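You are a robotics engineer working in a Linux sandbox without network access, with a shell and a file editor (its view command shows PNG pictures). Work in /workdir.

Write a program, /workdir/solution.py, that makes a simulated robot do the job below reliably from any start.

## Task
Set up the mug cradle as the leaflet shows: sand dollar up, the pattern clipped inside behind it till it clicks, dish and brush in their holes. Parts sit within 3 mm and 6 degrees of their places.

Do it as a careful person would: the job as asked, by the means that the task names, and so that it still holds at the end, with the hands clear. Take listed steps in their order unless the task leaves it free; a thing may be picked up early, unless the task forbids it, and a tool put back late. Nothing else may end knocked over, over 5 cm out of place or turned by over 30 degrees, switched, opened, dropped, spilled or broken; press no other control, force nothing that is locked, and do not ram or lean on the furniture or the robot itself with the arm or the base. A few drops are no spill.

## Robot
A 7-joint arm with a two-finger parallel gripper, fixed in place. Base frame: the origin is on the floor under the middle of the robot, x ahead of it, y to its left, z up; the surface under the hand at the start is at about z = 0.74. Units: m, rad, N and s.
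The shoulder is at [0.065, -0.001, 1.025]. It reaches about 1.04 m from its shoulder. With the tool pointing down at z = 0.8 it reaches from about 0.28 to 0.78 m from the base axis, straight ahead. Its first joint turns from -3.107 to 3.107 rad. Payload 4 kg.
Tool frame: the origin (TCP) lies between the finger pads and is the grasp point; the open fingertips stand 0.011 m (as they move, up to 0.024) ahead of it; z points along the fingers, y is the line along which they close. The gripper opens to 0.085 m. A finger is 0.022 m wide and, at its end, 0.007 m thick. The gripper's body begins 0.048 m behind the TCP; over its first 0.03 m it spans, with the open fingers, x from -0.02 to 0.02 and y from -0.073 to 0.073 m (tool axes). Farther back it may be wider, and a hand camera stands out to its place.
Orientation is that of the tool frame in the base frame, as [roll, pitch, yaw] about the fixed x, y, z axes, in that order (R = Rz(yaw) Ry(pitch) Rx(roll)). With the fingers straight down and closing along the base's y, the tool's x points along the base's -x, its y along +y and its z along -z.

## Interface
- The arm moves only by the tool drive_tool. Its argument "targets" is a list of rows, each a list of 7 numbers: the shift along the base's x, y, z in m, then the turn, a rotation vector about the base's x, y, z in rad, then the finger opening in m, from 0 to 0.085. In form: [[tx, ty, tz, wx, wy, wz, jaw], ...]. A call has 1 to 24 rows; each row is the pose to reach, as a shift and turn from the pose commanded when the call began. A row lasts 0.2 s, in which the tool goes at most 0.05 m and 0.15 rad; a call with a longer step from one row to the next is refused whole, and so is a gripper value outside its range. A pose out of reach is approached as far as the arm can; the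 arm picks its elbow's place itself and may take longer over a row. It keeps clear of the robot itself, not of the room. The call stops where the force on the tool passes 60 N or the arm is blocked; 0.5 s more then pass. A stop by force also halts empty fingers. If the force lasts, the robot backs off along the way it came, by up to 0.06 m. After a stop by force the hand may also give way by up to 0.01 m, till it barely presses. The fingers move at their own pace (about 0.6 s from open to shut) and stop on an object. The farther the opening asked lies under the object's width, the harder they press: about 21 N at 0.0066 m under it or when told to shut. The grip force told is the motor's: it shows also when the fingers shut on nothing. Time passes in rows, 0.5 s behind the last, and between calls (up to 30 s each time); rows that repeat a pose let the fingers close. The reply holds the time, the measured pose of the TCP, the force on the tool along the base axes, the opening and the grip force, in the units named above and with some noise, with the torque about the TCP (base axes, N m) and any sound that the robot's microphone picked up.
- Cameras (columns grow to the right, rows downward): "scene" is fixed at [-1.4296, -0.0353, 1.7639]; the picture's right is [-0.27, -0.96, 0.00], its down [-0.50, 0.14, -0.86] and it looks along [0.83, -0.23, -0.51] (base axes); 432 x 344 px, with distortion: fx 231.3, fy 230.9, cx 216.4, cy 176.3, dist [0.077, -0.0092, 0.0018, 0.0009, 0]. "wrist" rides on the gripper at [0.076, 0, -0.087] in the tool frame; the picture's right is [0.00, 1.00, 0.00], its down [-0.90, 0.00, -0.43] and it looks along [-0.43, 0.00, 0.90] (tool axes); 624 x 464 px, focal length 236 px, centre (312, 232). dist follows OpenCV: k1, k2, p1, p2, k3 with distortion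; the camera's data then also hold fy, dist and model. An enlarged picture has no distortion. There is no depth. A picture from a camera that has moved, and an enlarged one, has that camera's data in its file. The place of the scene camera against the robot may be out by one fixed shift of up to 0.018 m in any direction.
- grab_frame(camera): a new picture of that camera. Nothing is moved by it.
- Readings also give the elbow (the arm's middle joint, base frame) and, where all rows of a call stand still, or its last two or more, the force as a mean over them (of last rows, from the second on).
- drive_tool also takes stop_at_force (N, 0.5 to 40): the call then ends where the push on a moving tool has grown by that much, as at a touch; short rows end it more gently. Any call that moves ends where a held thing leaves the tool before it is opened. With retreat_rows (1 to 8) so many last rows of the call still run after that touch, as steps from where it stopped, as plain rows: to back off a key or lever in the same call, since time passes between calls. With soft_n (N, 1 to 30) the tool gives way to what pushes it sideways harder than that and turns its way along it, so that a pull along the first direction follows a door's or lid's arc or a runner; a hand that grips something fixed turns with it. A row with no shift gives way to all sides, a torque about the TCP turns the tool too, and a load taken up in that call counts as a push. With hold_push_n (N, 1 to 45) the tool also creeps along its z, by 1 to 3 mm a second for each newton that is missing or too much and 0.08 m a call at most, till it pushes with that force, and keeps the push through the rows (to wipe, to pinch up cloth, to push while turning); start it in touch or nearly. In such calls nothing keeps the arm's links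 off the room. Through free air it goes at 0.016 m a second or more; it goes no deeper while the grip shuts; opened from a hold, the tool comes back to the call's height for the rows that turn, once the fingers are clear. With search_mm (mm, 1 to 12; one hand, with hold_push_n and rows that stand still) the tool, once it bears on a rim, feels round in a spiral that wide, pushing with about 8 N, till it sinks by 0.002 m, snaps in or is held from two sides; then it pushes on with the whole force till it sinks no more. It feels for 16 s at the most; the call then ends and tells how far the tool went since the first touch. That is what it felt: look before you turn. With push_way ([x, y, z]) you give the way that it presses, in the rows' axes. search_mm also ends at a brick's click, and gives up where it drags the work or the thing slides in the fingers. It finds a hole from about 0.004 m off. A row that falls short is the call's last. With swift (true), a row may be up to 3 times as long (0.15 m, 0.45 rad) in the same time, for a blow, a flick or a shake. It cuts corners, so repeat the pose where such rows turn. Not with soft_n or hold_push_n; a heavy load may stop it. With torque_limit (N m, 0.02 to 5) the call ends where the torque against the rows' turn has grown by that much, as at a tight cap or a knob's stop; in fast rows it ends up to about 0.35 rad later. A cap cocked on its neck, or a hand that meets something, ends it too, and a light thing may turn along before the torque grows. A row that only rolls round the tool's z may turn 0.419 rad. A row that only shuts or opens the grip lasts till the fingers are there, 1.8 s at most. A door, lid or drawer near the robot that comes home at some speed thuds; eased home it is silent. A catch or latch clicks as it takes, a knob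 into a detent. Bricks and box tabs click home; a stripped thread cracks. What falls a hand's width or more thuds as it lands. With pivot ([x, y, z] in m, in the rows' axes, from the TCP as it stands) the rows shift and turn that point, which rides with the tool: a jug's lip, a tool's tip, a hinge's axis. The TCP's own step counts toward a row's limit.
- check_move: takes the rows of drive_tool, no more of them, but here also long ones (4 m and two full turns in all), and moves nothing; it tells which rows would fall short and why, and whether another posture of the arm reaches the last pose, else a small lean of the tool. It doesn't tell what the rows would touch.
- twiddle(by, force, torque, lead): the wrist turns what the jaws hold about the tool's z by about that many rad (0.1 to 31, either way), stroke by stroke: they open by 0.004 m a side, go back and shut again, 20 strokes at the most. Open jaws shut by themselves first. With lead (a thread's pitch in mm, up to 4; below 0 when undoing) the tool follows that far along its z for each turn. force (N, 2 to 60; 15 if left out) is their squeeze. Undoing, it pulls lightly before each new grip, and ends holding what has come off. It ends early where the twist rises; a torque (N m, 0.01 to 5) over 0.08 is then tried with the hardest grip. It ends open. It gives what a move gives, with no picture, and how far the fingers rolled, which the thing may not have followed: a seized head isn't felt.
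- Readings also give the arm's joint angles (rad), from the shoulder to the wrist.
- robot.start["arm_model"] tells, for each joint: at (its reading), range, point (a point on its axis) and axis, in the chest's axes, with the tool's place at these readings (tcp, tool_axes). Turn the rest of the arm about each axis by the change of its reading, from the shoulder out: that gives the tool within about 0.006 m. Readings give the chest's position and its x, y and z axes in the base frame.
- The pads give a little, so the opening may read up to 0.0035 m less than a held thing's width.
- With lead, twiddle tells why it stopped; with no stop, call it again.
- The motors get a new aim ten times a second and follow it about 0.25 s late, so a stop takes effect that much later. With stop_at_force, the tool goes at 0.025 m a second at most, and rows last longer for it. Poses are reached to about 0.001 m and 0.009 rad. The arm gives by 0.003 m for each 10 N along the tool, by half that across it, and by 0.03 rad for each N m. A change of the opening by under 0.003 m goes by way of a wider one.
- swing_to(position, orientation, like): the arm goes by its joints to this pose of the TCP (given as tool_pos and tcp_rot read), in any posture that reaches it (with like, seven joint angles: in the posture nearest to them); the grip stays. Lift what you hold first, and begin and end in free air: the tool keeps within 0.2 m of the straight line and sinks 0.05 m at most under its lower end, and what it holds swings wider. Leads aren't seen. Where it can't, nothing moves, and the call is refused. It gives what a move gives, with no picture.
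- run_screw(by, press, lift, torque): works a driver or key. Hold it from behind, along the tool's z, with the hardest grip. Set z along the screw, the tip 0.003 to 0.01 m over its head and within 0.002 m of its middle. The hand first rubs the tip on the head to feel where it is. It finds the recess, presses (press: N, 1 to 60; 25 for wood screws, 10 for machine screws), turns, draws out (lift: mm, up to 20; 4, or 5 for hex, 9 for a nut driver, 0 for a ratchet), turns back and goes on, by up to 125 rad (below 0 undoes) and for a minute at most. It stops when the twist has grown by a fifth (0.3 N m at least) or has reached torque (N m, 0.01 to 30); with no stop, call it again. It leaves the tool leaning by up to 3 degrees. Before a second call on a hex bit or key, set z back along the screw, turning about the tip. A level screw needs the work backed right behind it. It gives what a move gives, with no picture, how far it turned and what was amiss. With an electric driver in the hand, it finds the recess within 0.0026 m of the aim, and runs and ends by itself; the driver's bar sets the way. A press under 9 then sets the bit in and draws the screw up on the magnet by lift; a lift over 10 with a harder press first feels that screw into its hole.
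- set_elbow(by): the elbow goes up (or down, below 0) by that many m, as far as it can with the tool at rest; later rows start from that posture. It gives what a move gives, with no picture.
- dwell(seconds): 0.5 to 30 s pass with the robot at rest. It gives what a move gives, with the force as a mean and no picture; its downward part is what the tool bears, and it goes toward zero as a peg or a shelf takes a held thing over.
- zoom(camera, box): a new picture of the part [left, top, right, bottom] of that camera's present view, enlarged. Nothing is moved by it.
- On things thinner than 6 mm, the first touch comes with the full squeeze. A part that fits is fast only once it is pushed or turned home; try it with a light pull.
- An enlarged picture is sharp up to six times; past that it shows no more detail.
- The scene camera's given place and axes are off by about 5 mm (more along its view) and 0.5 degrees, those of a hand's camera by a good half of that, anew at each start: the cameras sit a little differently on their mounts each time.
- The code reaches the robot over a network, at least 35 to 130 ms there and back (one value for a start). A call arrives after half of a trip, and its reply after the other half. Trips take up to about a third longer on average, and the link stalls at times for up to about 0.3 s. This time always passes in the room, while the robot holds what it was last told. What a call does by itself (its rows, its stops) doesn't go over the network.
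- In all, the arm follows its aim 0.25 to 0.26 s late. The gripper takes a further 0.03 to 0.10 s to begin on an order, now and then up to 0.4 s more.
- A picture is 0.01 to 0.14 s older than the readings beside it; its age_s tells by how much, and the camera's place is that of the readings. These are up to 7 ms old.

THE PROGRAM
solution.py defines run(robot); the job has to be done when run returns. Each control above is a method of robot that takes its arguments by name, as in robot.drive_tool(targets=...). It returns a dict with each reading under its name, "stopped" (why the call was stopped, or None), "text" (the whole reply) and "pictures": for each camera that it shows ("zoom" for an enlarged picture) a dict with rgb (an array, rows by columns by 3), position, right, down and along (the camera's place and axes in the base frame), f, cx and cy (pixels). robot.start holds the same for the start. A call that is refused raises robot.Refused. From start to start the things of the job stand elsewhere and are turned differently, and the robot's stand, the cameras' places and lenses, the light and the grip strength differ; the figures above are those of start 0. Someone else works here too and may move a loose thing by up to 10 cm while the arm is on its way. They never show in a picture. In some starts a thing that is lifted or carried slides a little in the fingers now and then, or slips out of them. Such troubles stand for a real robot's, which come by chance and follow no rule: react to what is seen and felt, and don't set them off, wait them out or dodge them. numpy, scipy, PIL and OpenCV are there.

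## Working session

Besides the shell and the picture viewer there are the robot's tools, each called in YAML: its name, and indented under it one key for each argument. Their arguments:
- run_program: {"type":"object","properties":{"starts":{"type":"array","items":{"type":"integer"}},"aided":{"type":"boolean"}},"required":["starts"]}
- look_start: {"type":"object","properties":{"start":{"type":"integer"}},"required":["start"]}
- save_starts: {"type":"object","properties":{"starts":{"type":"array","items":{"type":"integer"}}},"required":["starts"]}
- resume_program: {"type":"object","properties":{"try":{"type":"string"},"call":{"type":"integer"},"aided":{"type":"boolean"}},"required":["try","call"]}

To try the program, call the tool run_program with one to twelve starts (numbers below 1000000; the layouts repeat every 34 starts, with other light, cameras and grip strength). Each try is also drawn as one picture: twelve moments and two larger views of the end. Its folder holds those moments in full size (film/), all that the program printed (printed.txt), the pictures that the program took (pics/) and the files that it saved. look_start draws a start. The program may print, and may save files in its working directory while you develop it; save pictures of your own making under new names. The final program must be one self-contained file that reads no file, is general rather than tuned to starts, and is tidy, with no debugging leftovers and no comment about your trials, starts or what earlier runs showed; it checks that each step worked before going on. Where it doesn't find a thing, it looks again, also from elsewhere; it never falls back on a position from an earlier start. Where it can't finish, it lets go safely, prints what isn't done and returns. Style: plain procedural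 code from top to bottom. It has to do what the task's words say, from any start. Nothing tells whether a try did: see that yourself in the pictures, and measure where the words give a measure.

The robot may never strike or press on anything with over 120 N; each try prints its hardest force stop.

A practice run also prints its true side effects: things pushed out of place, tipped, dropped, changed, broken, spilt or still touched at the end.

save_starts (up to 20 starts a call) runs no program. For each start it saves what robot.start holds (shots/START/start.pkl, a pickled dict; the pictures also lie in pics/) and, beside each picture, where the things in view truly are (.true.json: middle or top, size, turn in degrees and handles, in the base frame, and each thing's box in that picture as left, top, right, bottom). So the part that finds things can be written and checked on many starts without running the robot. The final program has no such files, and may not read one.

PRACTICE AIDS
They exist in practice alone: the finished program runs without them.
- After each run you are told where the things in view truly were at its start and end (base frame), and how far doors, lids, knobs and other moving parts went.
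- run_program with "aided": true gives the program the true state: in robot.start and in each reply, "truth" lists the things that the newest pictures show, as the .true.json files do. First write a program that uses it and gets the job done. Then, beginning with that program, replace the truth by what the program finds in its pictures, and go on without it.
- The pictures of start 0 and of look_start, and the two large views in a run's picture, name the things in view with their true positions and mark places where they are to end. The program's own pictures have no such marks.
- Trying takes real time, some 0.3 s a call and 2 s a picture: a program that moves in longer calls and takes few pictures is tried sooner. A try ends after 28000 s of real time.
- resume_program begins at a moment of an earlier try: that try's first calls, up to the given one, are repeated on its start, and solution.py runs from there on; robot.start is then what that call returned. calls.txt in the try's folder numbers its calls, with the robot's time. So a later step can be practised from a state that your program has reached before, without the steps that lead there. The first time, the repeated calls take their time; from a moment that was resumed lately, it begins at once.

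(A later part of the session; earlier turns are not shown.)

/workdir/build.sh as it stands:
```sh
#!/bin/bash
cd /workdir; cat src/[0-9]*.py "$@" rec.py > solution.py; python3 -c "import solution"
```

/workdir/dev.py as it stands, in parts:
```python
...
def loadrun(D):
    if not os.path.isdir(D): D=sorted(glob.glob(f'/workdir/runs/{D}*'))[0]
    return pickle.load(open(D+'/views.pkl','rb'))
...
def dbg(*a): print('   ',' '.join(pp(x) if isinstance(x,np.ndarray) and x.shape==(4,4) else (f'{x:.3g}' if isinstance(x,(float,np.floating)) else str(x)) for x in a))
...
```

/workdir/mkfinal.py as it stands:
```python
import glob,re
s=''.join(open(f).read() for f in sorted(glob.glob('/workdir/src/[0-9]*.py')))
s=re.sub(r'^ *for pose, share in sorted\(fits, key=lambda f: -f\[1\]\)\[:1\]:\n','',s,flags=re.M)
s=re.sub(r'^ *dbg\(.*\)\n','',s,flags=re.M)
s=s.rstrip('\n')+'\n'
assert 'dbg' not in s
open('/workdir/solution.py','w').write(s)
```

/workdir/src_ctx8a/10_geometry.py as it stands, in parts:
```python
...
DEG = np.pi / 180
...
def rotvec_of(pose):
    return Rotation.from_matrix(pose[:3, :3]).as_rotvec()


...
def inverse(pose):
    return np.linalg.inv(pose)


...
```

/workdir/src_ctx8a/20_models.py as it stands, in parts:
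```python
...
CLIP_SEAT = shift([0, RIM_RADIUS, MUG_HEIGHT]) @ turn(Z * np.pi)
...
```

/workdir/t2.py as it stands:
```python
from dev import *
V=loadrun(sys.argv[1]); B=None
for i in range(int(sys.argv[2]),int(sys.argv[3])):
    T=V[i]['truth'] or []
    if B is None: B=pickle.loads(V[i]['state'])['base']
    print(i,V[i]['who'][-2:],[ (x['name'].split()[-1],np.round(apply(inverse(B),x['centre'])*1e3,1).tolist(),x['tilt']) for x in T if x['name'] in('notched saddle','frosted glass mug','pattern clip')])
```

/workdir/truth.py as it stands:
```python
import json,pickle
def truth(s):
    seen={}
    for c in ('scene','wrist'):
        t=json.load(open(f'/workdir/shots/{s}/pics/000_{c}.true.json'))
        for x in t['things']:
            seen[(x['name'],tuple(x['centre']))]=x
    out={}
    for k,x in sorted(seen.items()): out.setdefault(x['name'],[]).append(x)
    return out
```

```bash
cd /workdir && python3 t2.py 055 31 37 | cut -c1-200 | sed -n '1p;6p'; cat > t3.py <<'EOF'
from dev import *
import re
for R in sorted(glob.glob('runs/04[79]*')+glob.glob('runs/05[3-6]*')):
    if not os.path.isdir(R): continue
    V=loadrun(R); L=open(R+'/dbg.txt').read().split('\n')
    for l in L:
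        m=re.match(r'\[c\d+ v(\d+)\] +push -0.5 1.5 \S+ \S+ (.*)',l)
        if m:
            s=pickle.loads(V[int(m[1])]['state']); seat=s['seen']['mug']@CLIP_SEAT
            a=inverse(seat)@s['aim']@s['grip']; t=inverse(seat)@s['tool']@s['grip']
            print(R[5:],'err at stop',np.round((t-a)[:3,3]*1e3,1),np.round(rotvec_of(t@inverse(a))/DEG,1),'first push',m[2],'q6 %.2f q4 %.2f'%(s['joints'][5],s['joints'][3]))
EOF
python3 t3.py
```

```text
31 ['inspect', 'look_round'] [('saddle', [-0.7, -11.9, 23.1], 0), ('saddle', [-53.1, -12.1, 23.1], 0), ('mug', [-36.6, 7.9, 78.1], 83)]
36 ['close_in', 'look_at_part'] [('saddle', [-0.7, -11.9, 23.1], 0), ('saddle', [-53.1, -12.1, 23.1], 0), ('mug', [-36.6, 7.9, 78.1], 83), ('clip', [-380.3, -196.1, 56.1], 6)]
047_start122 err at stop [ 0.5 -0.3  0.4] [-0.1 -0.2  0.3] first push [0.09 1.29 0.68] q6 1.79 q4 0.46
047_start132 err at stop [ 0.8 -0.4 -0.3] [-0.1  0.1 -0. ] first push [-0.05  1.13  0.43] q6 1.23 q4 1.67
047_start133 err at stop [-1.1 -0.7  1.5] [ 0.1 -0.2  0.1] first push [-0.41  1.15  1.07] q6 1.29 q4 1.78
047_start134 err at stop [-1.1 -0.2 -0.5] [-0.1  0.1  0.1] first push [-1.39  0.87 -0.5 ] q6 1.35 q4 1.47
047_start135 err at stop [-0.9 -0.1 -0.2] [-0.1  0.1  0.1] first push [0.04 0.87 0.32] q6 0.60 q4 1.81
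047_start136 err at stop [ 0.6  0.8 -1.4] [-0.1  0.2  0.1] first push [-0.01  1.87  0.51] q6 0.64 q4 1.96
047_start137 err at stop [0.1 0.3 0.5] [ 0.3 -0.1 -0. ] first push [-0.39  1.25  1.12] q6 1.31 q4 1.82
047_start138 err at stop [ 1.3 -0.2  1.1] [ 0.   0.2 -0.1] first push [0.49 1.47 0.8 ] q6 1.21 q4 1.97
047_start139 err at stop [1.9 0.6 0. ] [-0.3 -0.3 -0. ] first push [0.48 1.44 0.56] q6 1.30 q4 1.70
047_start140 err at stop [0.7 0.4 1.1] [ 0.1 -0.   0.1] first push [0.14 1.6  1.18] q6 0.42 q4 2.12
047_start141 err at stop [-0.8  0.6  0.4] [-0.1 -0.1 -0.2] first push [0.25 1.76 0.7 ] q6 1.63 q4 1.04
047_start142 err at stop [ 0.2 -0.2 -0.7] [-0.4 -0.2  0.3] first push [ 0.22  0.61 -0.11] q6 1.41 q4 1.43
049_start138 err at stop [0.4 0.2 0.2] [ 0.1 -0.2 -0. ] first push [0.48 1.12 1.23] q6 1.22 q4 1.98
049_start139 err at stop [ 1.1 -0.2  0.4] [-0.1  0.  -0. ] first push [ 0.19  0.05 -0.6 ] q6 1.21 q4 1.69
049_start143 err at stop [ 0.4 -0.7 -0. ] [ 0.1  0.2 -0.2] first push [-0.74  0.54  0.52] q6 0.94 q4 2.12
049_start144 err at stop [ 0.5  0.1 -0.7] [ 0.   0.1 -0. ] first push [0.12 0.7  1.07] q6 1.53 q4 0.86
049_start145 err at stop [0.  0.  0.2] [ 0.2 -0.1  0.1] first push [0.24 1.02 0.74] q6 1.24 q4 1.86
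049_start146 err at stop [-0.3  0.6 -0.2] [ 0.   0.2 -0.2] first push [-0.74  0.9   0.71] q6 1.42 q4 1.65
049_start147 err at stop [ 0.8 -0.5  0.1] [-0.1  0.3 -0.1] first push [-0.22  1.81 -0.14] q6 1.55 q4 1.07
049_start148 err at stop [-1.1  0.   0.8] [-0.3 -0.1  0.1] first push [-0.82  0.91  0.68] q6 0.74 q4 1.85
049_start149 err at stop [-0.7 -0.9 -0.5] [-0.2  0.2 -0. ] first push [-0.45  1.46 -0.59] q6 1.82 q4 1.12
049_start150 err at stop [-0.1 -1.  -0.6] [-0.  -0.1 -0.2] first push [-0.65  0.86  0.35] q6 1.40 q4 1.59
049_start151 err at stop [-0.1  0.2 -0.6] [-0.  -0.1 -0.2] first push [-0.62  1.68  0.92] q6 1.29 q4 1.60
049_start152 err at stop [-0.7  0.1 -0.3] [ 0.2  0.1 -0. ] first push [0.05 1.06 1.37] q6 0.72 q4 1.96
053_start165 err at stop [-0.2  0.5  0.5] [0.3 0.2 0. ] first push [-0.34  1.2   0.93] q6 1.37 q4 1.67
053_start166 err at stop [ 0.2 -0.2 -0.3] [-0.3 -0.2  0.1] first push [0.09 0.41 0.81] q6 1.34 q4 1.68
053_start167 err at stop [0.1 0.1 0.4] [-0.  -0.1 -0.1] first push [-0.49  0.94  1.29] q6 1.49 q4 1.71
053_start168 err at stop [-0.3  0.4  0.5] [0.3 0.2 0.1] first push [0.06 1.57 0.8 ] q6 1.33 q4 1.49
053_start169 err at stop [-0.8  1.4  0.5] [-0.  0.  0.] first push [-0.23  0.83  0.94] q6 0.68 q4 1.76
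053_start170 err at stop [0.4 0.3 0.7] [ 0.1 -0.2 -0.3] first push [0.1  1.61 1.23] q6 0.59 q4 2.06
053_start171 err at stop [ 0.3 -0.6  1.4] [ 0.4 -0.   0. ] first push [1.43 0.8  1.71] q6 1.40 q4 1.87
053_start172 err at stop [0.5 0.4 0.1] [ 0.  -0.3  0.3] first push [-0.05  1.56  0.26] q6 1.23 q4 1.95
053_start173 err at stop [ 0.   1.2 -0.6] [-0.2 -0.2 -0.3] first push [0.61 1.07 0.38] q6 1.24 q4 1.64
053_start174 err at stop [ 0.   0.7 -0. ] [ 0.3 -0.1  0. ] first push [-0.07  1.63  1.58] q6 0.49 q4 2.09
053_start175 err at stop [-1.   0.3  0.9] [-0.   0.1  0.1] first push [-0.24  1.71  1.1 ] q6 1.60 q4 1.11
053_start176 err at stop [ 1.1 -0.1 -0.3] [-0.2 -0.3 -0. ] first push [0.22 0.98 0.99] q6 1.38 q4 1.44
054_start177 err at stop [0.1 0.1 0.7] [-0.1  0.1 -0.1] first push [-0.02  0.91  1.74] q6 1.11 q4 2.07
054_start178 err at stop [1.4 0.7 0.8] [-0.   0.1  0.1] first push [0.44 1.02 0.93] q6 1.57 q4 0.82
054_start179 err at stop [ 0.3  0.4 -1. ] [ 0.  -0.1  0.5] first push [-0.26  0.82 -0.18] q6 1.32 q4 1.86
054_start180 err at stop [-0.3 -0.1  0.5] [ 0.  -0.1  0. ] first push [-0.3   1.33  1.55] q6 1.39 q4 1.68
054_start181 err at stop [-0.5 -0.7  0.8] [-0.1 -0.   0. ] first push [-0.08  0.87  1.79] q6 1.52 q4 1.10
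054_start182 err at stop [0.1 0.6 0.7] [-0.   0.1 -0.2] first push [-0.17  0.03  0.21] q6 0.75 q4 1.85
054_start183 err at stop [ 1.   1.8 -0.2] [ 0.  -0.4 -0.1] first push [1.36 0.5  0.65] q6 1.74 q4 1.16
054_start184 err at stop [ 0.4  0.1 -0.6] [-0.  -0.2  0.1] first push [-0.15  1.05  1.32] q6 1.39 q4 1.61
054_start185 err at stop [0.2 1.4 0.8] [-0.1  0.1  0.2] first push [-0.17  1.22  0.98] q6 1.30 q4 1.60
054_start190 err at stop [0.3 0.1 0.2] [-0.1  0.2  0.3] first push [0.03 1.15 0.27] q6 1.85 q4 0.42
054_start197 err at stop [-0.6 -0.4  1. ] [0.1 0.1 0.1] first push [-0.74  1.6   0.8 ] q6 1.81 q4 0.62
054_start198 err at stop [ 0.7 -1.1 -0.9] [ 0.   0.1 -0.2] first push [ 0.41  0.33 -0.42] q6 1.59 q4 0.91
056_start183 err at stop [-2.2  1.3 -1. ] [ 0.2 -0.2  0.1] first push [-3.5   1.21  0.86] q6 1.66 q4 1.20
056_start183 err at stop [-0.9  0.9 -0.7] [ 0.2 -0.2  0.2] first push [-0.88  0.62  1.13] q6 1.72 q4 1.15
```

```bash
cd /workdir && ./build.sh && rm -rf src_ctx8a && cp -r src src_ctx8a
```

```text
(no output)
```

run_program:
  starts: [186,187,188,189,191,192,193,194,195,196,217,224]
  aided: true

```text
start 186: the program ran to its end; ended at 620 s after 313 calls; force stops 0; side effects: none; picture: runs/057_start186/film.png
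truly, at the start (base frame, m): cradle base middle [0.313, 0.377, 0.75], turned -142.0 degrees; notched saddle middle [0.05, 0.649, 0.779], turned -39.0 degrees; red peg middle [0.118, 0.517, 0.787], turned -39.0 degrees; notched saddle middle [0.096, 0.611, 0.779], turned -39.0 degrees; red peg middle [0.193, 0.611, 0.787], turned -39.0 degrees; frosted glass mug middle [0.489, 0.222, 0.805], turned -15.0 degrees; paint dish middle [0.471, 0.109, 0.77], turned -35.0 degrees; chubby blue brush middle [0.547, 0.062, 0.821], turned -35.0 degrees; pattern clip middle [0.644, 0.229, 0.816], turned -35.0 degrees; mug board middle [0.522, 0.183, 0.789], turned -35.0 degrees; leaflet middle [0.545, 0.564, 0.873], turned -40.0 degrees
truly, at the end (base frame, m): cradle base middle [0.313, 0.377, 0.75], turned -142.0 degrees; notched saddle middle [0.347, 0.418, 0.783], turned -142.0 degrees; red peg middle [0.375, 0.326, 0.791], turned -40.0 degrees; notched saddle middle [0.306, 0.386, 0.783], turned -142.0 degrees; frosted glass mug middle [0.346, 0.392, 0.837], turned 128.0 degrees; paint dish middle [0.213, 0.362, 0.762], turned 44.0 degrees; chubby blue brush middle [0.274, 0.269, 0.825], turned -16.0 degrees; pattern clip middle [0.318, 0.396, 0.889], turned 128.0 degrees; leaflet middle [0.545, 0.564, 0.873], turned -40.0 degrees; cradle parts board middle [0.104, 0.605, 0.749], turned -39.0 degrees
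The cradle is set up.

start 187: the program ran to its end; ended at 488 s after 254 calls; force stops 0; side effects: none; picture: runs/057_start187/film.png
truly, at the start (base frame, m): cradle base middle [0.352, 0.522, 0.75], turned -45.0 degrees; notched saddle middle [0.075, 0.747, 0.779], turned -42.0 degrees; red peg middle [0.135, 0.612, 0.787], turned -42.0 degrees; notched saddle middle [0.12, 0.707, 0.779], turned -42.0 degrees; red peg middle [0.216, 0.701, 0.787], turned -42.0 degrees; frosted glass mug middle [0.527, 0.345, 0.805], turned -24.0 degrees; paint dish middle [0.49, 0.237, 0.77], turned -44.0 degrees; pattern clip middle [0.682, 0.325, 0.816], turned -44.0 degrees; cradle parts board middle [0.127, 0.7, 0.749], turned -42.0 degrees
truly, at the end (base frame, m): cradle base middle [0.352, 0.522, 0.75], turned -45.0 degrees; notched saddle middle [0.344, 0.513, 0.783], turned -45.0 degrees; red peg middle [0.395, 0.589, 0.791], turned -87.0 degrees; notched saddle middle [0.307, 0.55, 0.783], turned -45.0 degrees; red peg middle [0.278, 0.578, 0.791], turned -67.0 degrees; frosted glass mug middle [0.331, 0.555, 0.837], turned -135.0 degrees; paint dish middle [0.38, 0.424, 0.762], turned -150.0 degrees; chubby blue brush middle [0.464, 0.495, 0.825], turned -49.0 degrees; pattern clip middle [0.331, 0.527, 0.889], turned -135.0 degrees; cradle parts board middle [0.127, 0.7, 0.749], turned -42.0 degrees
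The cradle is set up.

start 188: the program ran to its end; ended at 693 s after 350 calls; force stops 0; side effects: none; picture: runs/057_start188/film.png
truly, at the start (base frame, m): cradle base middle [0.246, 0.486, 0.75], turned -45.0 degrees; notched saddle middle [-0.044, 0.751, 0.779], turned -48.0 degrees; red peg middle [0.002, 0.611, 0.787], turned -48.0 degrees; notched saddle middle [-0.004, 0.707, 0.779], turned -48.0 degrees; red peg middle [0.091, 0.691, 0.787], turned -48.0 degrees; frosted glass mug middle [0.419, 0.304, 0.805], turned -25.0 degrees; paint dish middle [0.38, 0.197, 0.77], turned -45.0 degrees; chubby blue brush middle [0.448, 0.136, 0.821], turned -45.0 degrees; pattern clip middle [0.573, 0.283, 0.816], turned -45.0 degrees; mug board middle [0.444, 0.26, 0.789], turned -45.0 degrees
truly, at the end (base frame, m): cradle base middle [0.246, 0.487, 0.75], turned -45.0 degrees; notched saddle middle [0.238, 0.478, 0.783], turned 135.0 degrees; red peg middle [0.289, 0.554, 0.791], turned -93.0 degrees; notched saddle middle [0.201, 0.514, 0.783], turned 135.0 degrees; red peg middle [0.173, 0.543, 0.791], turned -74.0 degrees; frosted glass mug middle [0.226, 0.518, 0.837], turned -135.0 degrees; paint dish middle [0.273, 0.388, 0.762], turned -150.0 degrees; chubby blue brush middle [0.357, 0.459, 0.825], turned -30.0 degrees; pattern clip middle [0.225, 0.491, 0.889], turned -135.0 degrees; cradle parts board middle [0.003, 0.699, 0.749], turned -48.0 degrees
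The cradle is set up.

start 189: the program ran to its end; ended at 490 s after 261 calls; force stops 0; side effects: none; picture: runs/057_start189/film.png
truly, at the start (base frame, m): cradle base middle [0.352, 0.451, 0.75], turned -45.0 degrees; notched saddle middle [0.033, 0.715, 0.779], turned -27.0 degrees; red peg middle [0.126, 0.6, 0.787], turned -27.0 degrees; notched saddle middle [0.086, 0.688, 0.779], turned -27.0 degrees; red peg middle [0.18, 0.707, 0.787], turned -27.0 degrees; frosted glass mug middle [0.548, 0.289, 0.805], turned -27.0 degrees; paint dish middle [0.506, 0.184, 0.77], turned -47.0 degrees; chubby blue brush middle [0.57, 0.121, 0.821], turned -47.0 degrees; pattern clip middle [0.702, 0.262, 0.816], turned -47.0 degrees; mug board middle [0.572, 0.245, 0.789], turned -47.0 degrees
truly, at the end (base frame, m): cradle base middle [0.352, 0.451, 0.75], turned -45.0 degrees; notched saddle middle [0.344, 0.443, 0.783], turned 135.0 degrees; red peg middle [0.395, 0.518, 0.791], turned -92.0 degrees; notched saddle middle [0.307, 0.479, 0.783], turned -45.0 degrees; red peg middle [0.279, 0.508, 0.791], turned -72.0 degrees; frosted glass mug middle [0.332, 0.483, 0.837], turned -135.0 degrees; paint dish middle [0.378, 0.354, 0.762], turned -152.0 degrees; chubby blue brush middle [0.464, 0.423, 0.825], turned -32.0 degrees; pattern clip middle [0.332, 0.455, 0.889], turned -135.0 degrees; cradle parts board middle [0.095, 0.683, 0.749], turned -27.0 degrees
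The cradle is set up.

start 191: the program ran to its end; ended at 677 s after 364 calls; force stops 0; side effects: none; picture: runs/057_start191/film.png
truly, at the start (base frame, m): cradle base middle [0.423, 0.451, 0.75], turned -45.0 degrees; notched saddle middle [0.14, 0.734, 0.779], turned -49.0 degrees; red peg middle [0.184, 0.593, 0.787], turned -49.0 degrees; notched saddle middle [0.179, 0.689, 0.779], turned -49.0 degrees; red peg middle [0.274, 0.672, 0.787], turned -49.0 degrees; frosted glass mug middle [0.627, 0.309, 0.805], turned -55.0 degrees; paint dish middle [0.568, 0.186, 0.77], turned -51.0 degrees; chubby blue brush middle [0.629, 0.12, 0.821], turned -51.0 degrees; pattern clip middle [0.769, 0.252, 0.816], turned -51.0 degrees; cradle parts board middle [0.186, 0.681, 0.749], turned -49.0 degrees
truly, at the end (base frame, m): cradle base middle [0.423, 0.451, 0.75], turned -45.0 degrees; notched saddle middle [0.414, 0.442, 0.783], turned 135.0 degrees; red peg middle [0.465, 0.519, 0.791], turned -55.0 degrees; notched saddle middle [0.378, 0.479, 0.783], turned -45.0 degrees; red peg middle [0.35, 0.507, 0.791], turned -95.0 degrees; frosted glass mug middle [0.404, 0.481, 0.837], turned -135.0 degrees; paint dish middle [0.449, 0.353, 0.762], turned -161.0 degrees; chubby blue brush middle [0.534, 0.424, 0.825], turned -35.0 degrees; pattern clip middle [0.403, 0.453, 0.889], turned -135.0 degrees; cradle parts board middle [0.186, 0.681, 0.749], turned -49.0 degrees
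Trouble: the front saddle slipped out of the fingers.
Trouble: the front saddle slipped out of the fingers.
Trouble: the front saddle slipped out of the fingers.
The cradle is set up.

start 192: the program ran to its end; ended at 491 s after 251 calls; force stops 0; side effects: none; picture: runs/057_start192/film.png
truly, at the start (base frame, m): cradle base middle [0.31, 0.47, 0.75], turned -46.0 degrees; notched saddle middle [-0.009, 0.751, 0.779], turned -38.0 degrees; red peg middle [0.06, 0.62, 0.787], turned -38.0 degrees; notched saddle middle [0.038, 0.714, 0.779], turned -38.0 degrees; red peg middle [0.134, 0.714, 0.787], turned -38.0 degrees; frosted glass mug middle [0.497, 0.315, 0.805], turned -28.0 degrees; paint dish middle [0.452, 0.21, 0.77], turned -48.0 degrees; chubby blue brush middle [0.516, 0.146, 0.821], turned -48.0 degrees; pattern clip middle [0.649, 0.285, 0.816], turned -48.0 degrees; mug board middle [0.52, 0.27, 0.789], turned -48.0 degrees
truly, at the end (base frame, m): cradle base middle [0.31, 0.47, 0.75], turned -46.0 degrees; notched saddle middle [0.266, 0.499, 0.783], turned 134.0 degrees; red peg middle [0.354, 0.537, 0.791], turned -104.0 degrees; notched saddle middle [0.302, 0.462, 0.784], turned -46.0 degrees; red peg middle [0.238, 0.527, 0.791], turned -84.0 degrees; frosted glass mug middle [0.291, 0.502, 0.837], turned -136.0 degrees; paint dish middle [0.335, 0.372, 0.762], turned -159.0 degrees; chubby blue brush middle [0.422, 0.441, 0.825], turned -35.0 degrees; pattern clip middle [0.29, 0.474, 0.889], turned -136.0 degrees; cradle parts board middle [0.046, 0.708, 0.749], turned -38.0 degrees
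The cradle is set up.

start 193: the program ran to its end; ended at 573 s after 300 calls; force stops 0; side effects: none; picture: runs/057_start193/film.png
truly, at the start (base frame, m): cradle base middle [0.387, 0.416, 0.75], turned -45.0 degrees; notched saddle middle [0.106, 0.687, 0.779], turned -58.0 degrees; red peg middle [0.127, 0.541, 0.787], turned -58.0 degrees; notched saddle middle [0.138, 0.636, 0.779], turned -58.0 degrees; red peg middle [0.229, 0.604, 0.787], turned -58.0 degrees; frosted glass mug middle [0.548, 0.235, 0.805], turned -25.0 degrees; paint dish middle [0.51, 0.128, 0.77], turned -45.0 degrees; chubby blue brush middle [0.578, 0.068, 0.821], turned -45.0 degrees; pattern clip middle [0.703, 0.214, 0.816], turned -45.0 degrees; mug board middle [0.574, 0.192, 0.789], turned -45.0 degrees
truly, at the end (base frame, m): cradle base middle [0.387, 0.416, 0.75], turned -45.0 degrees; notched saddle middle [0.379, 0.408, 0.783], turned 135.0 degrees; red peg middle [0.43, 0.482, 0.791], turned -103.0 degrees; notched saddle middle [0.342, 0.444, 0.783], turned -45.0 degrees; red peg middle [0.314, 0.472, 0.791], turned -83.0 degrees; frosted glass mug middle [0.368, 0.448, 0.837], turned -135.0 degrees; paint dish middle [0.415, 0.318, 0.762], turned -150.0 degrees; chubby blue brush middle [0.499, 0.388, 0.825], turned -30.0 degrees; pattern clip middle [0.367, 0.42, 0.889], turned -135.0 degrees; cradle parts board middle [0.143, 0.628, 0.749], turned -58.0 degrees
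The cradle is set up.

start 194: the program ran to its end; ended at 901 s after 468 calls; force stops 0; side effects: none; picture: runs/057_start194/film.png
truly, at the start (base frame, m): cradle base middle [0.39, 0.422, 0.75], turned -127.0 degrees; notched saddle middle [0.131, 0.73, 0.779], turned -51.0 degrees; red peg middle [0.17, 0.587, 0.787], turned -51.0 degrees; notched saddle middle [0.169, 0.683, 0.779], turned -51.0 degrees; red peg middle [0.263, 0.663, 0.787], turned -51.0 degrees; frosted glass mug middle [0.602, 0.298, 0.805], turned -67.0 degrees; paint dish middle [0.547, 0.165, 0.77], turned -51.0 degrees; chubby blue brush middle [0.608, 0.098, 0.821], turned -51.0 degrees; pattern clip middle [0.748, 0.231, 0.816], turned -51.0 degrees; cradle parts board middle [0.175, 0.675, 0.749], turned -51.0 degrees
truly, at the end (base frame, m): cradle base middle [0.39, 0.422, 0.75], turned -127.0 degrees; notched saddle middle [0.38, 0.429, 0.783], turned 53.0 degrees; red peg middle [0.435, 0.503, 0.791], turned -76.0 degrees; notched saddle middle [0.411, 0.471, 0.783], turned 53.0 degrees; red peg middle [0.462, 0.389, 0.791], turned -59.0 degrees; frosted glass mug middle [0.417, 0.445, 0.837], turned 143.0 degrees; paint dish middle [0.298, 0.382, 0.762], turned 21.0 degrees; chubby blue brush middle [0.379, 0.307, 0.825], turned -18.0 degrees; pattern clip middle [0.389, 0.442, 0.889], turned 143.0 degrees; cradle parts board middle [0.175, 0.675, 0.749], turned -51.0 degrees; leaflet middle [0.617, 0.638, 0.873], turned -49.0 degrees
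Trouble: the rear saddle slipped out of the fingers.
Trouble: the front saddle slipped out of the fingers.
The cradle is set up.

start 195: the program ran to its end; ended at 530 s after 276 calls; force stops 0; side effects: none; picture: runs/057_start195/film.png
truly, at the start (base frame, m): cradle base middle [0.458, 0.416, 0.75], turned -45.0 degrees; notched saddle middle [0.192, 0.673, 0.779], turned -56.0 degrees; red peg middle [0.217, 0.527, 0.787], turned -56.0 degrees; notched saddle middle [0.226, 0.623, 0.779], turned -56.0 degrees; red peg middle [0.317, 0.594, 0.787], turned -56.0 degrees; frosted glass mug middle [0.628, 0.229, 0.805], turned -27.0 degrees; paint dish middle [0.587, 0.122, 0.77], turned -47.0 degrees; chubby blue brush middle [0.652, 0.06, 0.821], turned -47.0 degrees; pattern clip middle [0.782, 0.203, 0.816], turned -47.0 degrees; cradle parts board middle [0.231, 0.614, 0.749], turned -56.0 degrees
truly, at the end (base frame, m): cradle base middle [0.458, 0.416, 0.75], turned -45.0 degrees; notched saddle middle [0.45, 0.407, 0.783], turned 135.0 degrees; red peg middle [0.5, 0.483, 0.791], turned -101.0 degrees; notched saddle middle [0.413, 0.444, 0.783], turned -45.0 degrees; red peg middle [0.385, 0.472, 0.791], turned -81.0 degrees; frosted glass mug middle [0.439, 0.447, 0.837], turned -135.0 degrees; paint dish middle [0.485, 0.318, 0.762], turned -112.0 degrees; chubby blue brush middle [0.569, 0.389, 0.825], turned -31.0 degrees; pattern clip middle [0.438, 0.419, 0.889], turned -135.0 degrees; cradle parts board middle [0.231, 0.614, 0.749], turned -56.0 degrees
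truly, parts that move: brown carton back bottom flap turns from 90 (shut) to 0 (open) degrees: 0 at the start, 0 to 0 on the way, 0 at the end
The cradle is set up.

start 196: the program ran to its end; ended at 777 s after 387 calls; force stops 0; side effects: none; picture: runs/057_start196/film.png
truly, at the start (base frame, m): cradle base middle [0.281, 0.471, 0.75], turned 127.0 degrees; notched saddle middle [0.023, 0.751, 0.779], turned -42.0 degrees; red peg middle [0.083, 0.616, 0.787], turned -42.0 degrees; notched saddle middle [0.068, 0.71, 0.779], turned -42.0 degrees; red peg middle [0.164, 0.705, 0.787], turned -42.0 degrees; frosted glass mug middle [0.504, 0.329, 0.805], turned -33.0 degrees; paint dish middle [0.451, 0.228, 0.77], turned -53.0 degrees; chubby blue brush middle [0.509, 0.159, 0.821], turned -53.0 degrees; pattern clip middle [0.654, 0.286, 0.816], turned -53.0 degrees; cradle parts board middle [0.075, 0.704, 0.749], turned -42.0 degrees
truly, at the end (base frame, m): cradle base middle [0.282, 0.471, 0.75], turned 127.0 degrees; notched saddle middle [0.291, 0.478, 0.784], turned -53.0 degrees; red peg middle [0.231, 0.41, 0.791], turned 125.0 degrees; notched saddle middle [0.322, 0.437, 0.783], turned 127.0 degrees; red peg middle [0.347, 0.405, 0.791], turned -55.0 degrees; frosted glass mug middle [0.297, 0.436, 0.837], turned 37.0 degrees; chubby blue brush middle [0.175, 0.512, 0.825], turned 54.0 degrees; pattern clip middle [0.302, 0.464, 0.889], turned 37.0 degrees; mug board middle [0.523, 0.282, 0.789], turned -53.0 degrees
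Trouble: the front saddle slipped out of the fingers.
Trouble: the arm met something on its way.
Trouble: the handle peg slipped out of the fingers.
The cradle is set up.

start 217: the program ran to its end; ended at 571 s after 308 calls; force stops 0; side effects: none; picture: runs/057_start217/film.png
truly, at the start (base frame, m): cradle base middle [0.26, 0.391, 0.75], turned 132.0 degrees; notched saddle middle [0.03, 0.711, 0.779], turned -49.0 degrees; notched saddle middle [0.07, 0.666, 0.779], turned -49.0 degrees; red peg middle [0.164, 0.648, 0.787], turned -49.0 degrees; frosted glass mug middle [0.503, 0.253, 0.805], turned -23.0 degrees; paint dish middle [0.469, 0.144, 0.77], turned -43.0 degrees; chubby blue brush middle [0.539, 0.086, 0.821], turned -43.0 degrees; pattern clip middle [0.658, 0.238, 0.816], turned -43.0 degrees; mug board middle [0.53, 0.21, 0.789], turned -43.0 degrees; leaflet middle [0.515, 0.633, 0.873], turned -41.0 degrees
truly, at the end (base frame, m): cradle base middle [0.26, 0.391, 0.75], turned 132.0 degrees; notched saddle middle [0.269, 0.399, 0.783], turned 132.0 degrees; red peg middle [0.214, 0.326, 0.791], turned -98.0 degrees; notched saddle middle [0.303, 0.36, 0.783], turned -48.0 degrees; red peg middle [0.33, 0.331, 0.791], turned -58.0 degrees; frosted glass mug middle [0.278, 0.357, 0.837], turned 42.0 degrees; chubby blue brush middle [0.15, 0.425, 0.825], turned 50.0 degrees; pattern clip middle [0.281, 0.385, 0.889], turned 42.0 degrees; mug board middle [0.53, 0.21, 0.789], turned -43.0 degrees
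The cradle is set up.

start 224: the program ran to its end; ended at 637 s after 345 calls; force stops 0; side effects: none; picture: runs/057_start224/film.png
truly, at the start (base frame, m): cradle base middle [0.419, 0.465, 0.75], turned 44.0 degrees; notched saddle middle [0.101, 0.767, 0.779], turned -55.0 degrees; red peg middle [0.129, 0.622, 0.787], turned -55.0 degrees; notched saddle middle [0.135, 0.718, 0.779], turned -55.0 degrees; red peg middle [0.227, 0.691, 0.787], turned -55.0 degrees; frosted glass mug middle [0.56, 0.304, 0.805], turned -25.0 degrees; paint dish middle [0.522, 0.197, 0.77], turned -45.0 degrees; chubby blue brush middle [0.589, 0.136, 0.821], turned -45.0 degrees; pattern clip middle [0.714, 0.283, 0.816], turned -45.0 degrees
truly, at the end (base frame, m): cradle base middle [0.419, 0.464, 0.75], turned 44.0 degrees; notched saddle middle [0.39, 0.42, 0.783], turned -136.0 degrees; red peg middle [0.353, 0.509, 0.791], turned -112.0 degrees; notched saddle middle [0.427, 0.455, 0.784], turned -136.0 degrees; red peg middle [0.361, 0.393, 0.791], turned -110.0 degrees; frosted glass mug middle [0.387, 0.445, 0.837], turned -46.0 degrees; paint dish middle [0.517, 0.489, 0.762], turned -101.0 degrees; chubby blue brush middle [0.448, 0.575, 0.825], turned -23.0 degrees; pattern clip middle [0.415, 0.444, 0.889], turned -46.0 degrees; mug board middle [0.585, 0.26, 0.789], turned -45.0 degrees
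The cradle is set up.
```

```bash
cd /workdir; python3 sm.py 057 | cut -c1-230
```

```text
057_start186 rs3 fs2 fp2 hp2 m c p cm d11 b2 Fmax 4@134
      st0 pt0 st0 pt0 mug(-35.2,8.5)t83 dt0 bt0 clip(-15.6,-11.9)t83
057_start187 rs2 fs2 fp2 hp3 m c p d2 b2 Fmax 4@138
      st0 pt0 st0 pt1 mug(-38.2,8.5)t83 dt0 bt0 clip(-18.4,-11.3)t83
057_start188 rs2 fs5 fs6 fp2 hp5 m c p cm d2 b2 Fmax 4@280
      st0 pt0 st0 pt0 mug(-36.1,7.8)t83 dt0 bt0 clip(-17.7,-12.0)t83
057_start189 rs2 fs2 fp5 hp2 m c p d2 b2 Fmax 4@137
      st0 pt0 st0 pt0 mug(-36.8,8.5)t83 dt0 bt0 clip(-17.0,-11.3)t83
057_start191 rs4 fs <c63 v19 front saddle slipped out o> fs <c79 v24 front saddle slipped out o> fs4 fs <c127 v35 front saddle slipped out o> fp2 hp2 m c p cm d6 b2 Fmax 8@100
      st0 pt0 st0 pt0 mug(-34.6,7.8)t83 dt0 bt0 clip(-15.6,-12.7)t83
057_start192 rs2 fs2 fp2 hp2 m c p d2 b2 Fmax 4@35
      st0 pt0 st0 pt0 mug(-36.2,8.6)t83 dt0 bt0 clip(-16.8,-11.6)t83
057_start193 rs3 fs4 fp2 hp4 m c p cm d2 b2 Fmax 4@146
      st0 pt0 st0 pt0 mug(-36.1,9.2)t83 dt0 bt0 clip(-17.0,-11.3)t83
057_start194 rs <c27 v12 rear saddle slipped out of> slide rs^ rs19 fs <c173 v41 front saddle slipped out o> fs^ fs <c230 v58 REFUSED swing_to it found >2 fp3 hp2 m c p cm d2 b2 Fmax 4@321
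      st0 pt0 st0 pt0 mug(-34.6,7.7)t83 dt0 bt0 clip(-15.4,-12.8)t83
057_start195 rs2 fs6 fp5 hp2 m c p d2 b2 Fmax 4@158
      st0 pt0 st0 pt0 mug(-35.4,8.5)t83 dt0 bt0 clip(-16.3,-12.0)t83
057_start196 rs2 fs <c53 v18 front saddle slipped out o> fs^ fs <c106 v33 arm met something on its w> fs <c129 v38 REFUSED swing_to it found > <c131 v38 REFUSED swing_to it found >2 fp2 hp <c190 v51 handle peg slipped out of > hp6
      st0 pt180 st0 pt0 mug(-37.0,9.1)t83 dt0 bt0 clip(-17.6,-11.8)t83
057_start217 rs3 fs2 fp2 hp11 m c p cm d2 b2 Fmax 4@167
      st0 pt0 st0 pt1 mug(-37.3,9.4)t83 dt0 bt0 clip(-18.5,-11.6)t83
057_start224 rs5 fs2 fp7 hp2 m m c <c220 v59 REFUSED swing_to it found > p cm d2 b2 Fmax 4@272
      st0 pt0 st0 pt0 mug(-36.2,8.6)t83 dt0 bt0 clip(-16.8,-11.6)t83
```

```bash
cd /workdir && sed -n '100,108p' runs/057_start196/log.txt | cut -c1-330; grep "^\[c\(9[0-9]\|10[0-9]\|11[0-9]\) " runs/057_start196/dbg.txt | cut -c1-220; echo; grep -v "travel" runs/057_start191/dbg.txt | sed -n '/PLAN front/,/PLAN foot/p' | cut -c1-150
```

```text
100 zoom 0 {'camera': 'wrist', 'box': [59, 0, 580, 387]}  fetch/study/look_round/snap
101 drive 23  t216.4 p[0.1842, 0.5081, 0.9902] F[0.1, 0.6, 1.0] M[-0.01, -0.04, 0.0] o0.085 g0.1 q[ 1.3  0.6 -0.4  1.4  0.7  1.3  1.6]  ['mean force: [-0.38, -0.07, 0.09]'] look_round/look_from/travel/drive
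102 zoom 0 {'camera': 'wrist', 'box': [71, 28, 446, 306]}  fetch/study/look_round/snap
103 swing 0  t221.3 p[-0.0153, 0.5583, 0.9152] F[0.2, 0.6, -0.3] M[0.0, 0.01, -0.01] o0.085 g0.1 q[ 1.4  0.6 -0.4  1.6  0.2  0.7  1.3]   take/come_over/travel/swing
104 swing 0  t224.0 p[-0.0698, 0.6321, 0.9265] F[0.8, 0.3, -0.2] M[-0.01, -0.02, 0.0] o0.085 g0.1 q[ 1.6  0.6 -0.2  1.8 -0.5  0.1  1. ]   take/come_over/travel/swing
105 swing 0  t226.4 p[0.0666, 0.6281, 0.9273] F[-0.1, 0.8, -0.9] M[0.03, 0.0, -0.02] o0.085 g0.0 q[ 1.7  0.6 -0.1  2.  -1.  -0.5  0.7]   take/come_over/travel/swing
106 swing 0  t228.7 p[0.2147, 0.4971, 0.9301] F[-0.6, 0.1, 0.1] M[0.03, 0.01, 0.01] o0.085 g0.1 q[ 1.8  0.6  0.   2.1 -1.5 -0.9  0.5] the arm was blocked (arm near the robot's body); the commanded pose is now the measured one ['stops so far: 1', "stopped: the arm was blocked (arm near the robot's body); the commanded pose is now
107 drive 24  t234.3 p[0.1727, 0.5294, 0.9941] F[0.3, 0.6, 0.1] M[0.0, 0.0, 0.0] o0.0366 g0.1 q[ 1.7  0.6  0.1  1.3 -2.7 -1.3 -1. ]  ['stops so far: 1'] look_round/look_from/travel/drive
108 drive 1  t235.1 p[0.1728, 0.5294, 0.9943] F[0.5, 0.0, 0.2] M[0.01, 0.0, -0.01] o0.0366 g0.1 q[ 1.7  0.6  0.1  1.3 -2.7 -1.3 -1. ]  ['mean force: [0.29, 0.04, 0.08]', 'stops so far: 1'] look_round/look_from/travel/drive
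[c92 v30]    set down [0.44 0.22 0.01] [ 0.5 -0.3 -0.3]
[c94 v30] travel 9 0 0.01654 [ 0.45  0.58  0.    1.87  2.18 -1.09 -0.65]
[c96 v31] travel 20 0 0.01375 [ 1.25  0.45  0.    1.63  0.01  0.97 -0.13]
[c100 v32] travel 21 0 0.02539 [1.58 0.53 0.   1.42 0.47 1.22 1.78]
[c102 v33] detect front saddle [258.5 513.3 819.6] [-89.9   0.  119.8] 0.8384
[c102 v33] PLAN front saddle False 5.903 [  0.  -27.2  44.8] [180.  30.  90.] [ 1.77  0.6   0.    2.12 -1.52 -0.97  0.49] [ 1.22  0.57 -0.05  1.9  -2.16 -0.38 -1.48]
[c102 v33] travel 28 0.2 0.006644 [ 1.77  0.6   0.    2.12 -1.52 -0.97  0.49]
[c106 v33] TROUBLE the arm met something on its way
[c106 v33] travel 23 0 0.01045 [ 1.62  0.63  0.    1.25 -2.66 -1.37 -0.99]
[c109 v34] travel 34 0 0.0238 [ 1.08  0.49  0.    1.53 -0.15  1.08  0.81]
[c115 v35] travel 9 0 0.02692 [ 0.49  0.38  0.    2.15 -1.13  0.89  1.8 ]
[c117 v36] detect front saddle [258.5 513.4 819.3] [-90.1  -0.  119.8] 0.8771
[c117 v36] PLAN front saddle False 6.996 [  0.  -56.8  60.8] [-180.  -60.   90.] [ 1.52  0.4  -0.03  1.86  0.72  0.73  1.61] [ 1.67  0.69  0.01  2.41 -1.03 -1.02  0.04]
[c117 v36] travel 24 0.26 0.01174 [ 1.52  0.4  -0.03  1.86  0.72  0.73  1.61]

[c53 v17] PLAN front saddle False 2.423 [  0.  -28.6  45.3] [180.  15.  90.] [ 1.51  1.17 -0.    0.48  0.19  1.31  2.32] [ 0.88  0.9   0.    1.08 -0.0
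[c54 v17]    ! ['out of reach, approached as far as the arm can: row 1']
[c56 v18] look at front saddle [-0.4  0.7  0. ] [ 0.  -0.   0.1] 0.6917
[c59 v19] look at front saddle [-0.  -0.3  0. ] [-0. -0.  0.] 0.8
[c61 v19] gripped 0.012 [-0.03  0.21  0.04]
[c62 v19]    ! ['heard: thud', 'stopped in row 14: the held thing left the tool; the commanded pose is now the measured one']
[c63 v19] TROUBLE the front saddle slipped out of the fingers
[c70 v22] detect front saddle [173.7 684.7 758. ] [  0.   -0.  102.5] 0.8668
[c70 v22] PLAN front saddle False 2.06 [  0.  -28.6  45.3] [180.  15.  90.] [ 1.47  1.06 -0.    0.69  0.26  1.32  1.83] [ 0.88  0.9   0.    1.08 -0.03
[c72 v23] look at front saddle [-0.3  0.4 -0. ] [ 0. -0. -0.] 0.8233
[c75 v24] look at front saddle [-0.2  0.   0. ] [ 0.  -0.   0.1] 0.8408
[c77 v24] gripped 0.012 [0.13 0.05 0.26]
[c78 v24]    ! ['stopped in row 3: the held thing left the tool; the commanded pose is now the measured one']
[c79 v24] TROUBLE the front saddle slipped out of the fingers
[c87 v27] detect front saddle [188.9 688.6 758. ] [  0.   -0.  101.9] 0.9526
[c87 v27] PLAN front saddle False 2.045 [  0.  -28.6  45.3] [180.  15.  90.] [ 1.45  1.08 -0.    0.64  0.26  1.34  1.85] [ 0.88  0.9   0.    1.08 -0.0
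[c89 v28] look at front saddle [-0.3  0.3 -0. ] [ 0. -0. -0.] 0.792
[c92 v29] look at front saddle [-0.1 -0.3  0. ] [-0.  -0.   0.1] 0.8683
[c94 v29] gripped 0.012 [ 0.16 -0.05 -0.11]
[c98 v30] track base True [0.1 0.4 0. ] [-0. -0.  0.] 0.9796
[c101 v30]    tap [ 1.9   3.85 33.31] [-1.8 -0.4 -0.8]
[c104 v30]    tap [-0.86 -0.24 19.05] [-0.7  0.  -0.5]
[c107 v30]    tap [ 1.96 -1.28  7.33] [-1.7 -1.1  0.7]
[c110 v30]    tap [ 0.75  0.47 -1.41] [-0.3 -0.7  1.1]
[c118 v33] track base True [ 0.3 -1.  -0. ] [ 0. -0. -0.] 0.8003
[c118 v33] inspect rear saddle [-0.3 -0.1 -0.9] [-0.2  0.1  0. ] 0.9821
[c118 v33] inspect front saddle [-0.   8.2  4.4] [ 5.3  0.1 -0. ] 0.9602
[c118 v33] PLAN front saddle False 2.655 [  0.  -28.6  45.3] [180.  15.  90.] [ 0.89  0.82  0.    1.18 -0.02  1.31 -0.09] [ 0.88  0.9   0.    1.08 -0.
[c120 v34] look at front saddle [-0.4 -0.3  0. ] [ 0. -0. -0.] 0.8618
[c123 v35] look at front saddle [-0.5  0.7 -0.1] [ 0. -0. -0.] 0.6951
[c125 v35] gripped 0.0121 [ 0.09  0.06 -0.05]
[c126 v35]    ! ['stopped in row 3: the held thing left the tool; the commanded pose is now the measured one']
[c127 v35] TROUBLE the front saddle slipped out of the fingers
[c134 v38] detect front saddle [414.  442.7 750. ] [  0.   -0.  134.9] 0.9944
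[c140 v41] track base True [ 0.   0.6 -0. ] [ 0.  0. -0.] 0.8571
[c140 v41] inspect rear saddle [-0.2 -0.1 -1. ] [-0.1 -0.1 -0.1] 0.953
[c140 v41] inspect front saddle [-0.4 -0.2 -1. ] [-0.  -0.1 -0.1] 0.9957
[c140 v41] PLAN foot peg False 0.6039 [ 0.   1.4 69.8] [180.  15.  90.] [ 1.37  1.04 -0.    0.71  0.25  1.31  1.89] [ 1.18  0.82 -0.    1.15  0.27  1.
```

```bash
cd /workdir && python3 mkfinal.py && python3 -c "import solution" && (python3 -m pyflakes solution.py 2>&1 | head); wc solution.py; awk 'length>135' solution.py | wc -l; sed -n 1,45p solution.py; grep -n -i "start [0-9]\|trial\|debug\|open(\|truth\|TODO\|pickle" solution.py; python3 - <<'EOF'
import ast,re
s=open('/workdir/solution.py').read(); t=ast.parse(s)
names=[n.name for n in t.body if isinstance(n,(ast.FunctionDef,ast.ClassDef))]+[x.id for n in t.body if isinstance(n,ast.Assign) for tt in n.targets for x in ast.walk(tt) if isinstance(x,ast.Name)]
print([n for n in names if len(re.findall(r'\b'+n+r'\b',s))<2])
for f in t.body:
    if isinstance(f,ast.FunctionDef):
        st={x.id for x in ast.walk(f) if isinstance(x,ast.Name) and isinstance(x.ctx,ast.Store)}|{a.arg for a in f.args.args}
        ld={x.id for x in ast.walk(f) if isinstance(x,ast.Name) and isinstance(x.ctx,ast.Load)}
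        if st-ld-{'_'}: print(f.name,st-ld-{'_'})
EOF
```

```text
python3.13: No module named pyflakes
 1995 13041 96647 solution.py
2
"""Sets up the glass painting cradle: saddles, pegs, mug, pattern clip, dish and brush.

Poses are 4 x 4 matrices in the robot's base frame; lengths are in metres.
"""
from collections import namedtuple
from functools import cache

import cv2
import numpy as np
from scipy.ndimage import gaussian_filter1d
from scipy.spatial import ConvexHull
from scipy.spatial.transform import Rotation

MM = 0.001
DEG = np.pi / 180
X, Y, Z = np.eye(3)
TABLE = 0.74
WIDE = 0.085
MOST_TRIES = 10
MAST = np.array([[(-0.075, 0.145, 0.7), (-0.025, 0.195, 1.6)], [(-0.06, 0.07, 1.49), (0.05, 0.27, 1.62)]])

Grip = namedtuple("Grip", "cost pose width opening")
state = {}


class Trouble(Exception):
    """A step did not work out."""


# ---------------------------------------------------------------- geometry

def unit(v):
    return v / (np.linalg.norm(v, axis=-1, keepdims=True) + 1e-12)


def ramp(value, low, high):
    return np.clip((value - low) / (high - low), 0, 1)


def shift(v):
    pose = np.eye(4)
    pose[:3, 3] = v
    return pose


['run']
```

```bash
cd /workdir && cat src/65_survey.py
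```

```text
# ---------------------------------------------------------------- looking round

def base_corners():
    return apply(state["base"], box((-0.15, 0.15), (-0.12, 0.12), (0,)))


def part_corners(name, pose, margin=0.015):
    points = np.vstack(body(KINDS[name]))
    return apply(pose, box(*zip(points.min(0) - margin, points.max(0) + margin)))


def area(middle, half):
    return np.r_[middle[:2], state["table"]] + np.vstack([ring(half, 0), ring(half, 0.11)])


def look_round(robot, middle, height, points, up=Z):
    """Three pictures of the points: from either side of the middle and from that high over it."""
    side = np.cross(Z, heading(bearing(middle)))
    side *= 1 if (state["tool"][:3, 3] - middle) @ side > 0 else -1
    views = []
    for lean in (1, 0, -1):
        offset = 0.6 * lean * side + (0.1 - 0.5 * abs(lean)) * heading(bearing(middle)) + up
        look_from(robot, middle + height * offset, middle)
        views.append(snap(robot, points))
    return views


def overview(robot, middle):
    """A wide picture from high up, with the row of boards running across it."""
    look_from(robot, middle - 0.1 * heading(bearing(middle)) + 0.48 * Z, middle, 0)
    return snap(robot)


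def first_sight(robot):
    """Looks for the cradle base until it is seen; gives a wide picture with the base in its middle."""
    first = bearing(state["tool"][:3, 3])
    guesses = [heading(first + degrees * DEG) * 0.55 + Z * (TABLE + BASE_THICK) for degrees in (0, -35, 35, -70, 70)]
    pose, score = spot_base(snap(robot))
    for guess in [pose[:3, 3]] * (score > 0.5) + guesses:
        state.update(middle=guess, back=heading(bearing(guess)))
        view = overview(robot, guess)
        pose, share = fit_base([view], spot_base(view)[0])
        dbg("first sight", score, pose, share)
        if share > 0.55:
            state.update(base=pose, middle=pose[:3, 3], back=heading(bearing(pose[:3, 3])))
            return view if np.linalg.norm(pose[:3, 3] - guess) < 0.06 else overview(robot, pose[:3, 3])
    raise Trouble("the cradle base is nowhere in sight")


def note_row():
    """The row of boards tells where the leaflet leans."""
    ends = [[state["seen"][name][:3, 3] for name in names if name in state["seen"]] for names in (PARTS[:4], PARTS[4:])]
    if all(ends):
        first, second = (np.mean(end, 0) for end in ends)
        back = unit(np.cross(first - second, Z))
        state.update(middle=np.r_[(first + second)[:2] / 2, TABLE + BASE_THICK], back=back * np.sign(back @ state["back"]))


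def survey(robot):
    """Finds the base, from it the camera's true place on the hand, and the parts on the boards beside it."""
    first_sight(robot)
    middle, side = state["middle"], np.cross(Z, state["back"])
    boards = {way: middle + 0.32 * way * side + 0.02 * state["back"] for way in (-1, 1)}
    base_views = [snap(robot, base_corners())]
    board_views = {way: [snap(robot, area(board, 0.22))] for way, board in boards.items()}
    for way, board in boards.items():
        look_from(robot, middle + 0.14 * way * side + 0.28 * Z, middle, -way * 80 * DEG)
        base_views.append(snap(robot, base_corners()))
        look_from(robot, board - 0.06 * heading(bearing(board)) + 0.38 * Z, board, 0)
        base_views.append(snap(robot, base_corners()))
        board_views[way].append(snap(robot, area(board, 0.22)))
    state["base"], share = fit_base(base_views, state["base"], (14, 10, 7, 4, 2, 1.5), calibrate=True)
    dbg("base", state["base"], share, state["eye"])
    if share < 0.6:
        raise Trouble("the pictures of the cradle base do not agree")
    wood = apply(state["base"], level_grid(np.zeros(3), 0.09, 0.01))
    colour = np.median(sample(base_views[0]["rgb"], project(base_views[0], wood)), (0, 1))
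    state["gain"] = (WOOD / colour).astype(np.float32)
    for name in PARTS:
        for way in (1, -1) if KINDS[name] in ("saddle", "peg") else (-1, 1):
            if detect(board_views[way], name, boards[way], 0.22):
                break
    note_row()


def recheck(views, middle):
    """Looks anew for the wooden parts round a place that are no longer as they were last seen."""
    for name in PARTS[:4]:
        pose = state["seen"].get(name)
        if pose is not None and np.linalg.norm(pose[:2, 3] - middle[:2]) < 0.15 and not mug_in_cradle():
            if fit_part([uncovered(view, [name]) for view in views], KINDS[name], pose, (1, 1, 1, 2, 2, 2))[1] < 0.4:
                state["lost"].add(name)
                detect(views, name, middle, 0.2)


def find(robot, name):
    """Looks for a part, first round its last place and then all over the table."""
    side = np.cross(Z, state["back"]) * (1 if name in PARTS[:4] else -1)
    places = [state["middle"] + aside * side + behind * state["back"]
              for aside, behind in ((0.32, 0.04), (-0.32, 0.04), (0, 0), (0.55, -0.1), (-0.55, -0.1), (0, -0.15))]
    if name in state["seen"]:
        last = state["seen"][name][:3, 3]
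        places = sorted(places + [last], key=lambda place: np.linalg.norm(place - last))
    state["lost"].add(name)
    set_jaw(robot, OPENINGS[KINDS[name]])
    for place in places:
        place = np.r_[place[:2], state["table"] + 0.04]
        views = look_round(robot, place, 0.33, area(place, 0.2))
        if detect(views, name, place, 0.2):
            return recheck(views, place)
    raise Trouble(f"the {name} is nowhere in sight")


def note_boards(views, middle):
    """Notes the tops of the boards round a fallen part, to keep the fingers off them."""
    ground, votes = level_grid(np.r_[middle[:2], state["table"] + BOARD_THICK], 0.12, 4 * MM), 0
    for view in map(uncovered, views):
        pixels = project(view, ground)
        wood = woodiness(sample(view["rgb"], pixels) * state["gain"]) > 0.99
        votes = votes + (sample(view["free"], pixels) > 0.99) * np.where(wood, 1, -2)
    tops = cv2.morphologyEx(np.uint8(votes > 0), cv2.MORPH_OPEN, np.ones((3, 3)))
    state["boards"] = np.vstack([ground[tops > 0], ground[tops > cv2.erode(tops, None)] - Z * BOARD_THICK * 0.6])


def study(robot, name):
    """Takes a close look at a loose part, from the side on which the mug does not hide it."""
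    pose = state["seen"][name]
    middle = apply(pose, marks(KINDS[name])[0].mean(0))
    points = area(middle, 0.11) if name == "mug" else part_corners(name, pose, 0.025 if upright(pose) else 0.05)
    away = (middle - apply(seat_of("mug"), middle_of("mug"))) * [1, 1, 0]
    views = look_round(robot, middle, 0.22, points, Z + 0.5 * unit(away) * (mug_in_cradle() and np.linalg.norm(away) < 0.15))
    if not detect(views, name, middle, 0.05):
        state["lost"].add(name)
        raise Trouble(f"the {name} is not where it was")
    if not upright(state["seen"][name]):
        note_boards(views, middle)


def note_clip_stand():
    """The clip hangs on a steel tongue, or stands on its card and leans on that tongue."""
    clip = state["seen"]["clip"]
    hung = clip[2, 3] > state["table"] + STAND_HEIGHT - 8 * MM
    top = clip[:3, 3] - clip[:3, 1] * (0 if hung else 9.5 * MM)
    state["seen"].setdefault("clip stand", frame([*top[:2], state["table"] + STAND_HEIGHT], Z, clip[:3, 0]))


def over_base(pose):
    return np.all(abs(apply(inverse(state["base"]), pose[:3, 3])[:2]) < BASE_HALF)


def move_base(pose):
    """Notes a new pose of the base, and of the parts that it carries."""
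    for name, part in state["seen"].items():
        if over_base(part):
            state["seen"][name] = pose @ inverse(state["base"]) @ part
    state["base"] = pose


def track_base(views):
    """Tells whether the base is where expected, as far as it shows; pictures from well above also correct its pose."""
    views, edges = [uncovered(view) for view in views], apply(state["base"], base_edges()[0][None])
    if sum(sample(view["free"], project(view, edges)).sum() for view in views) < 40:
        return True
    steep = max(towards_camera(view, state["base"], np.zeros(3))[2] for view in views) > 0.75
    pose, share = fit_base(views, state["base"], (6, 4, 2, 1.5) if steep else (2, 1.5))
    dbg("track base", steep, inverse(state["base"]) @ pose, share)
    if steep and share > 0.5:
        move_base(pose)
    return share > 0.5


def find_base(robot):
    middle = state["base"][:3, 3]
    views = look_round(robot, middle, 0.38, area(middle, 0.28))
    guesses = [state["base"]] + [spot_base(view)[0] for view in views]
    pose, share = max((fit_base(views, guess, (10, 6, 4, 2, 1.5)) for guess in guesses), key=lambda fit: fit[1])
    dbg("find base", pose, share)
    if share < 0.35:
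        raise Trouble("the cradle base is nowhere in sight")
    move_base(pose)
```

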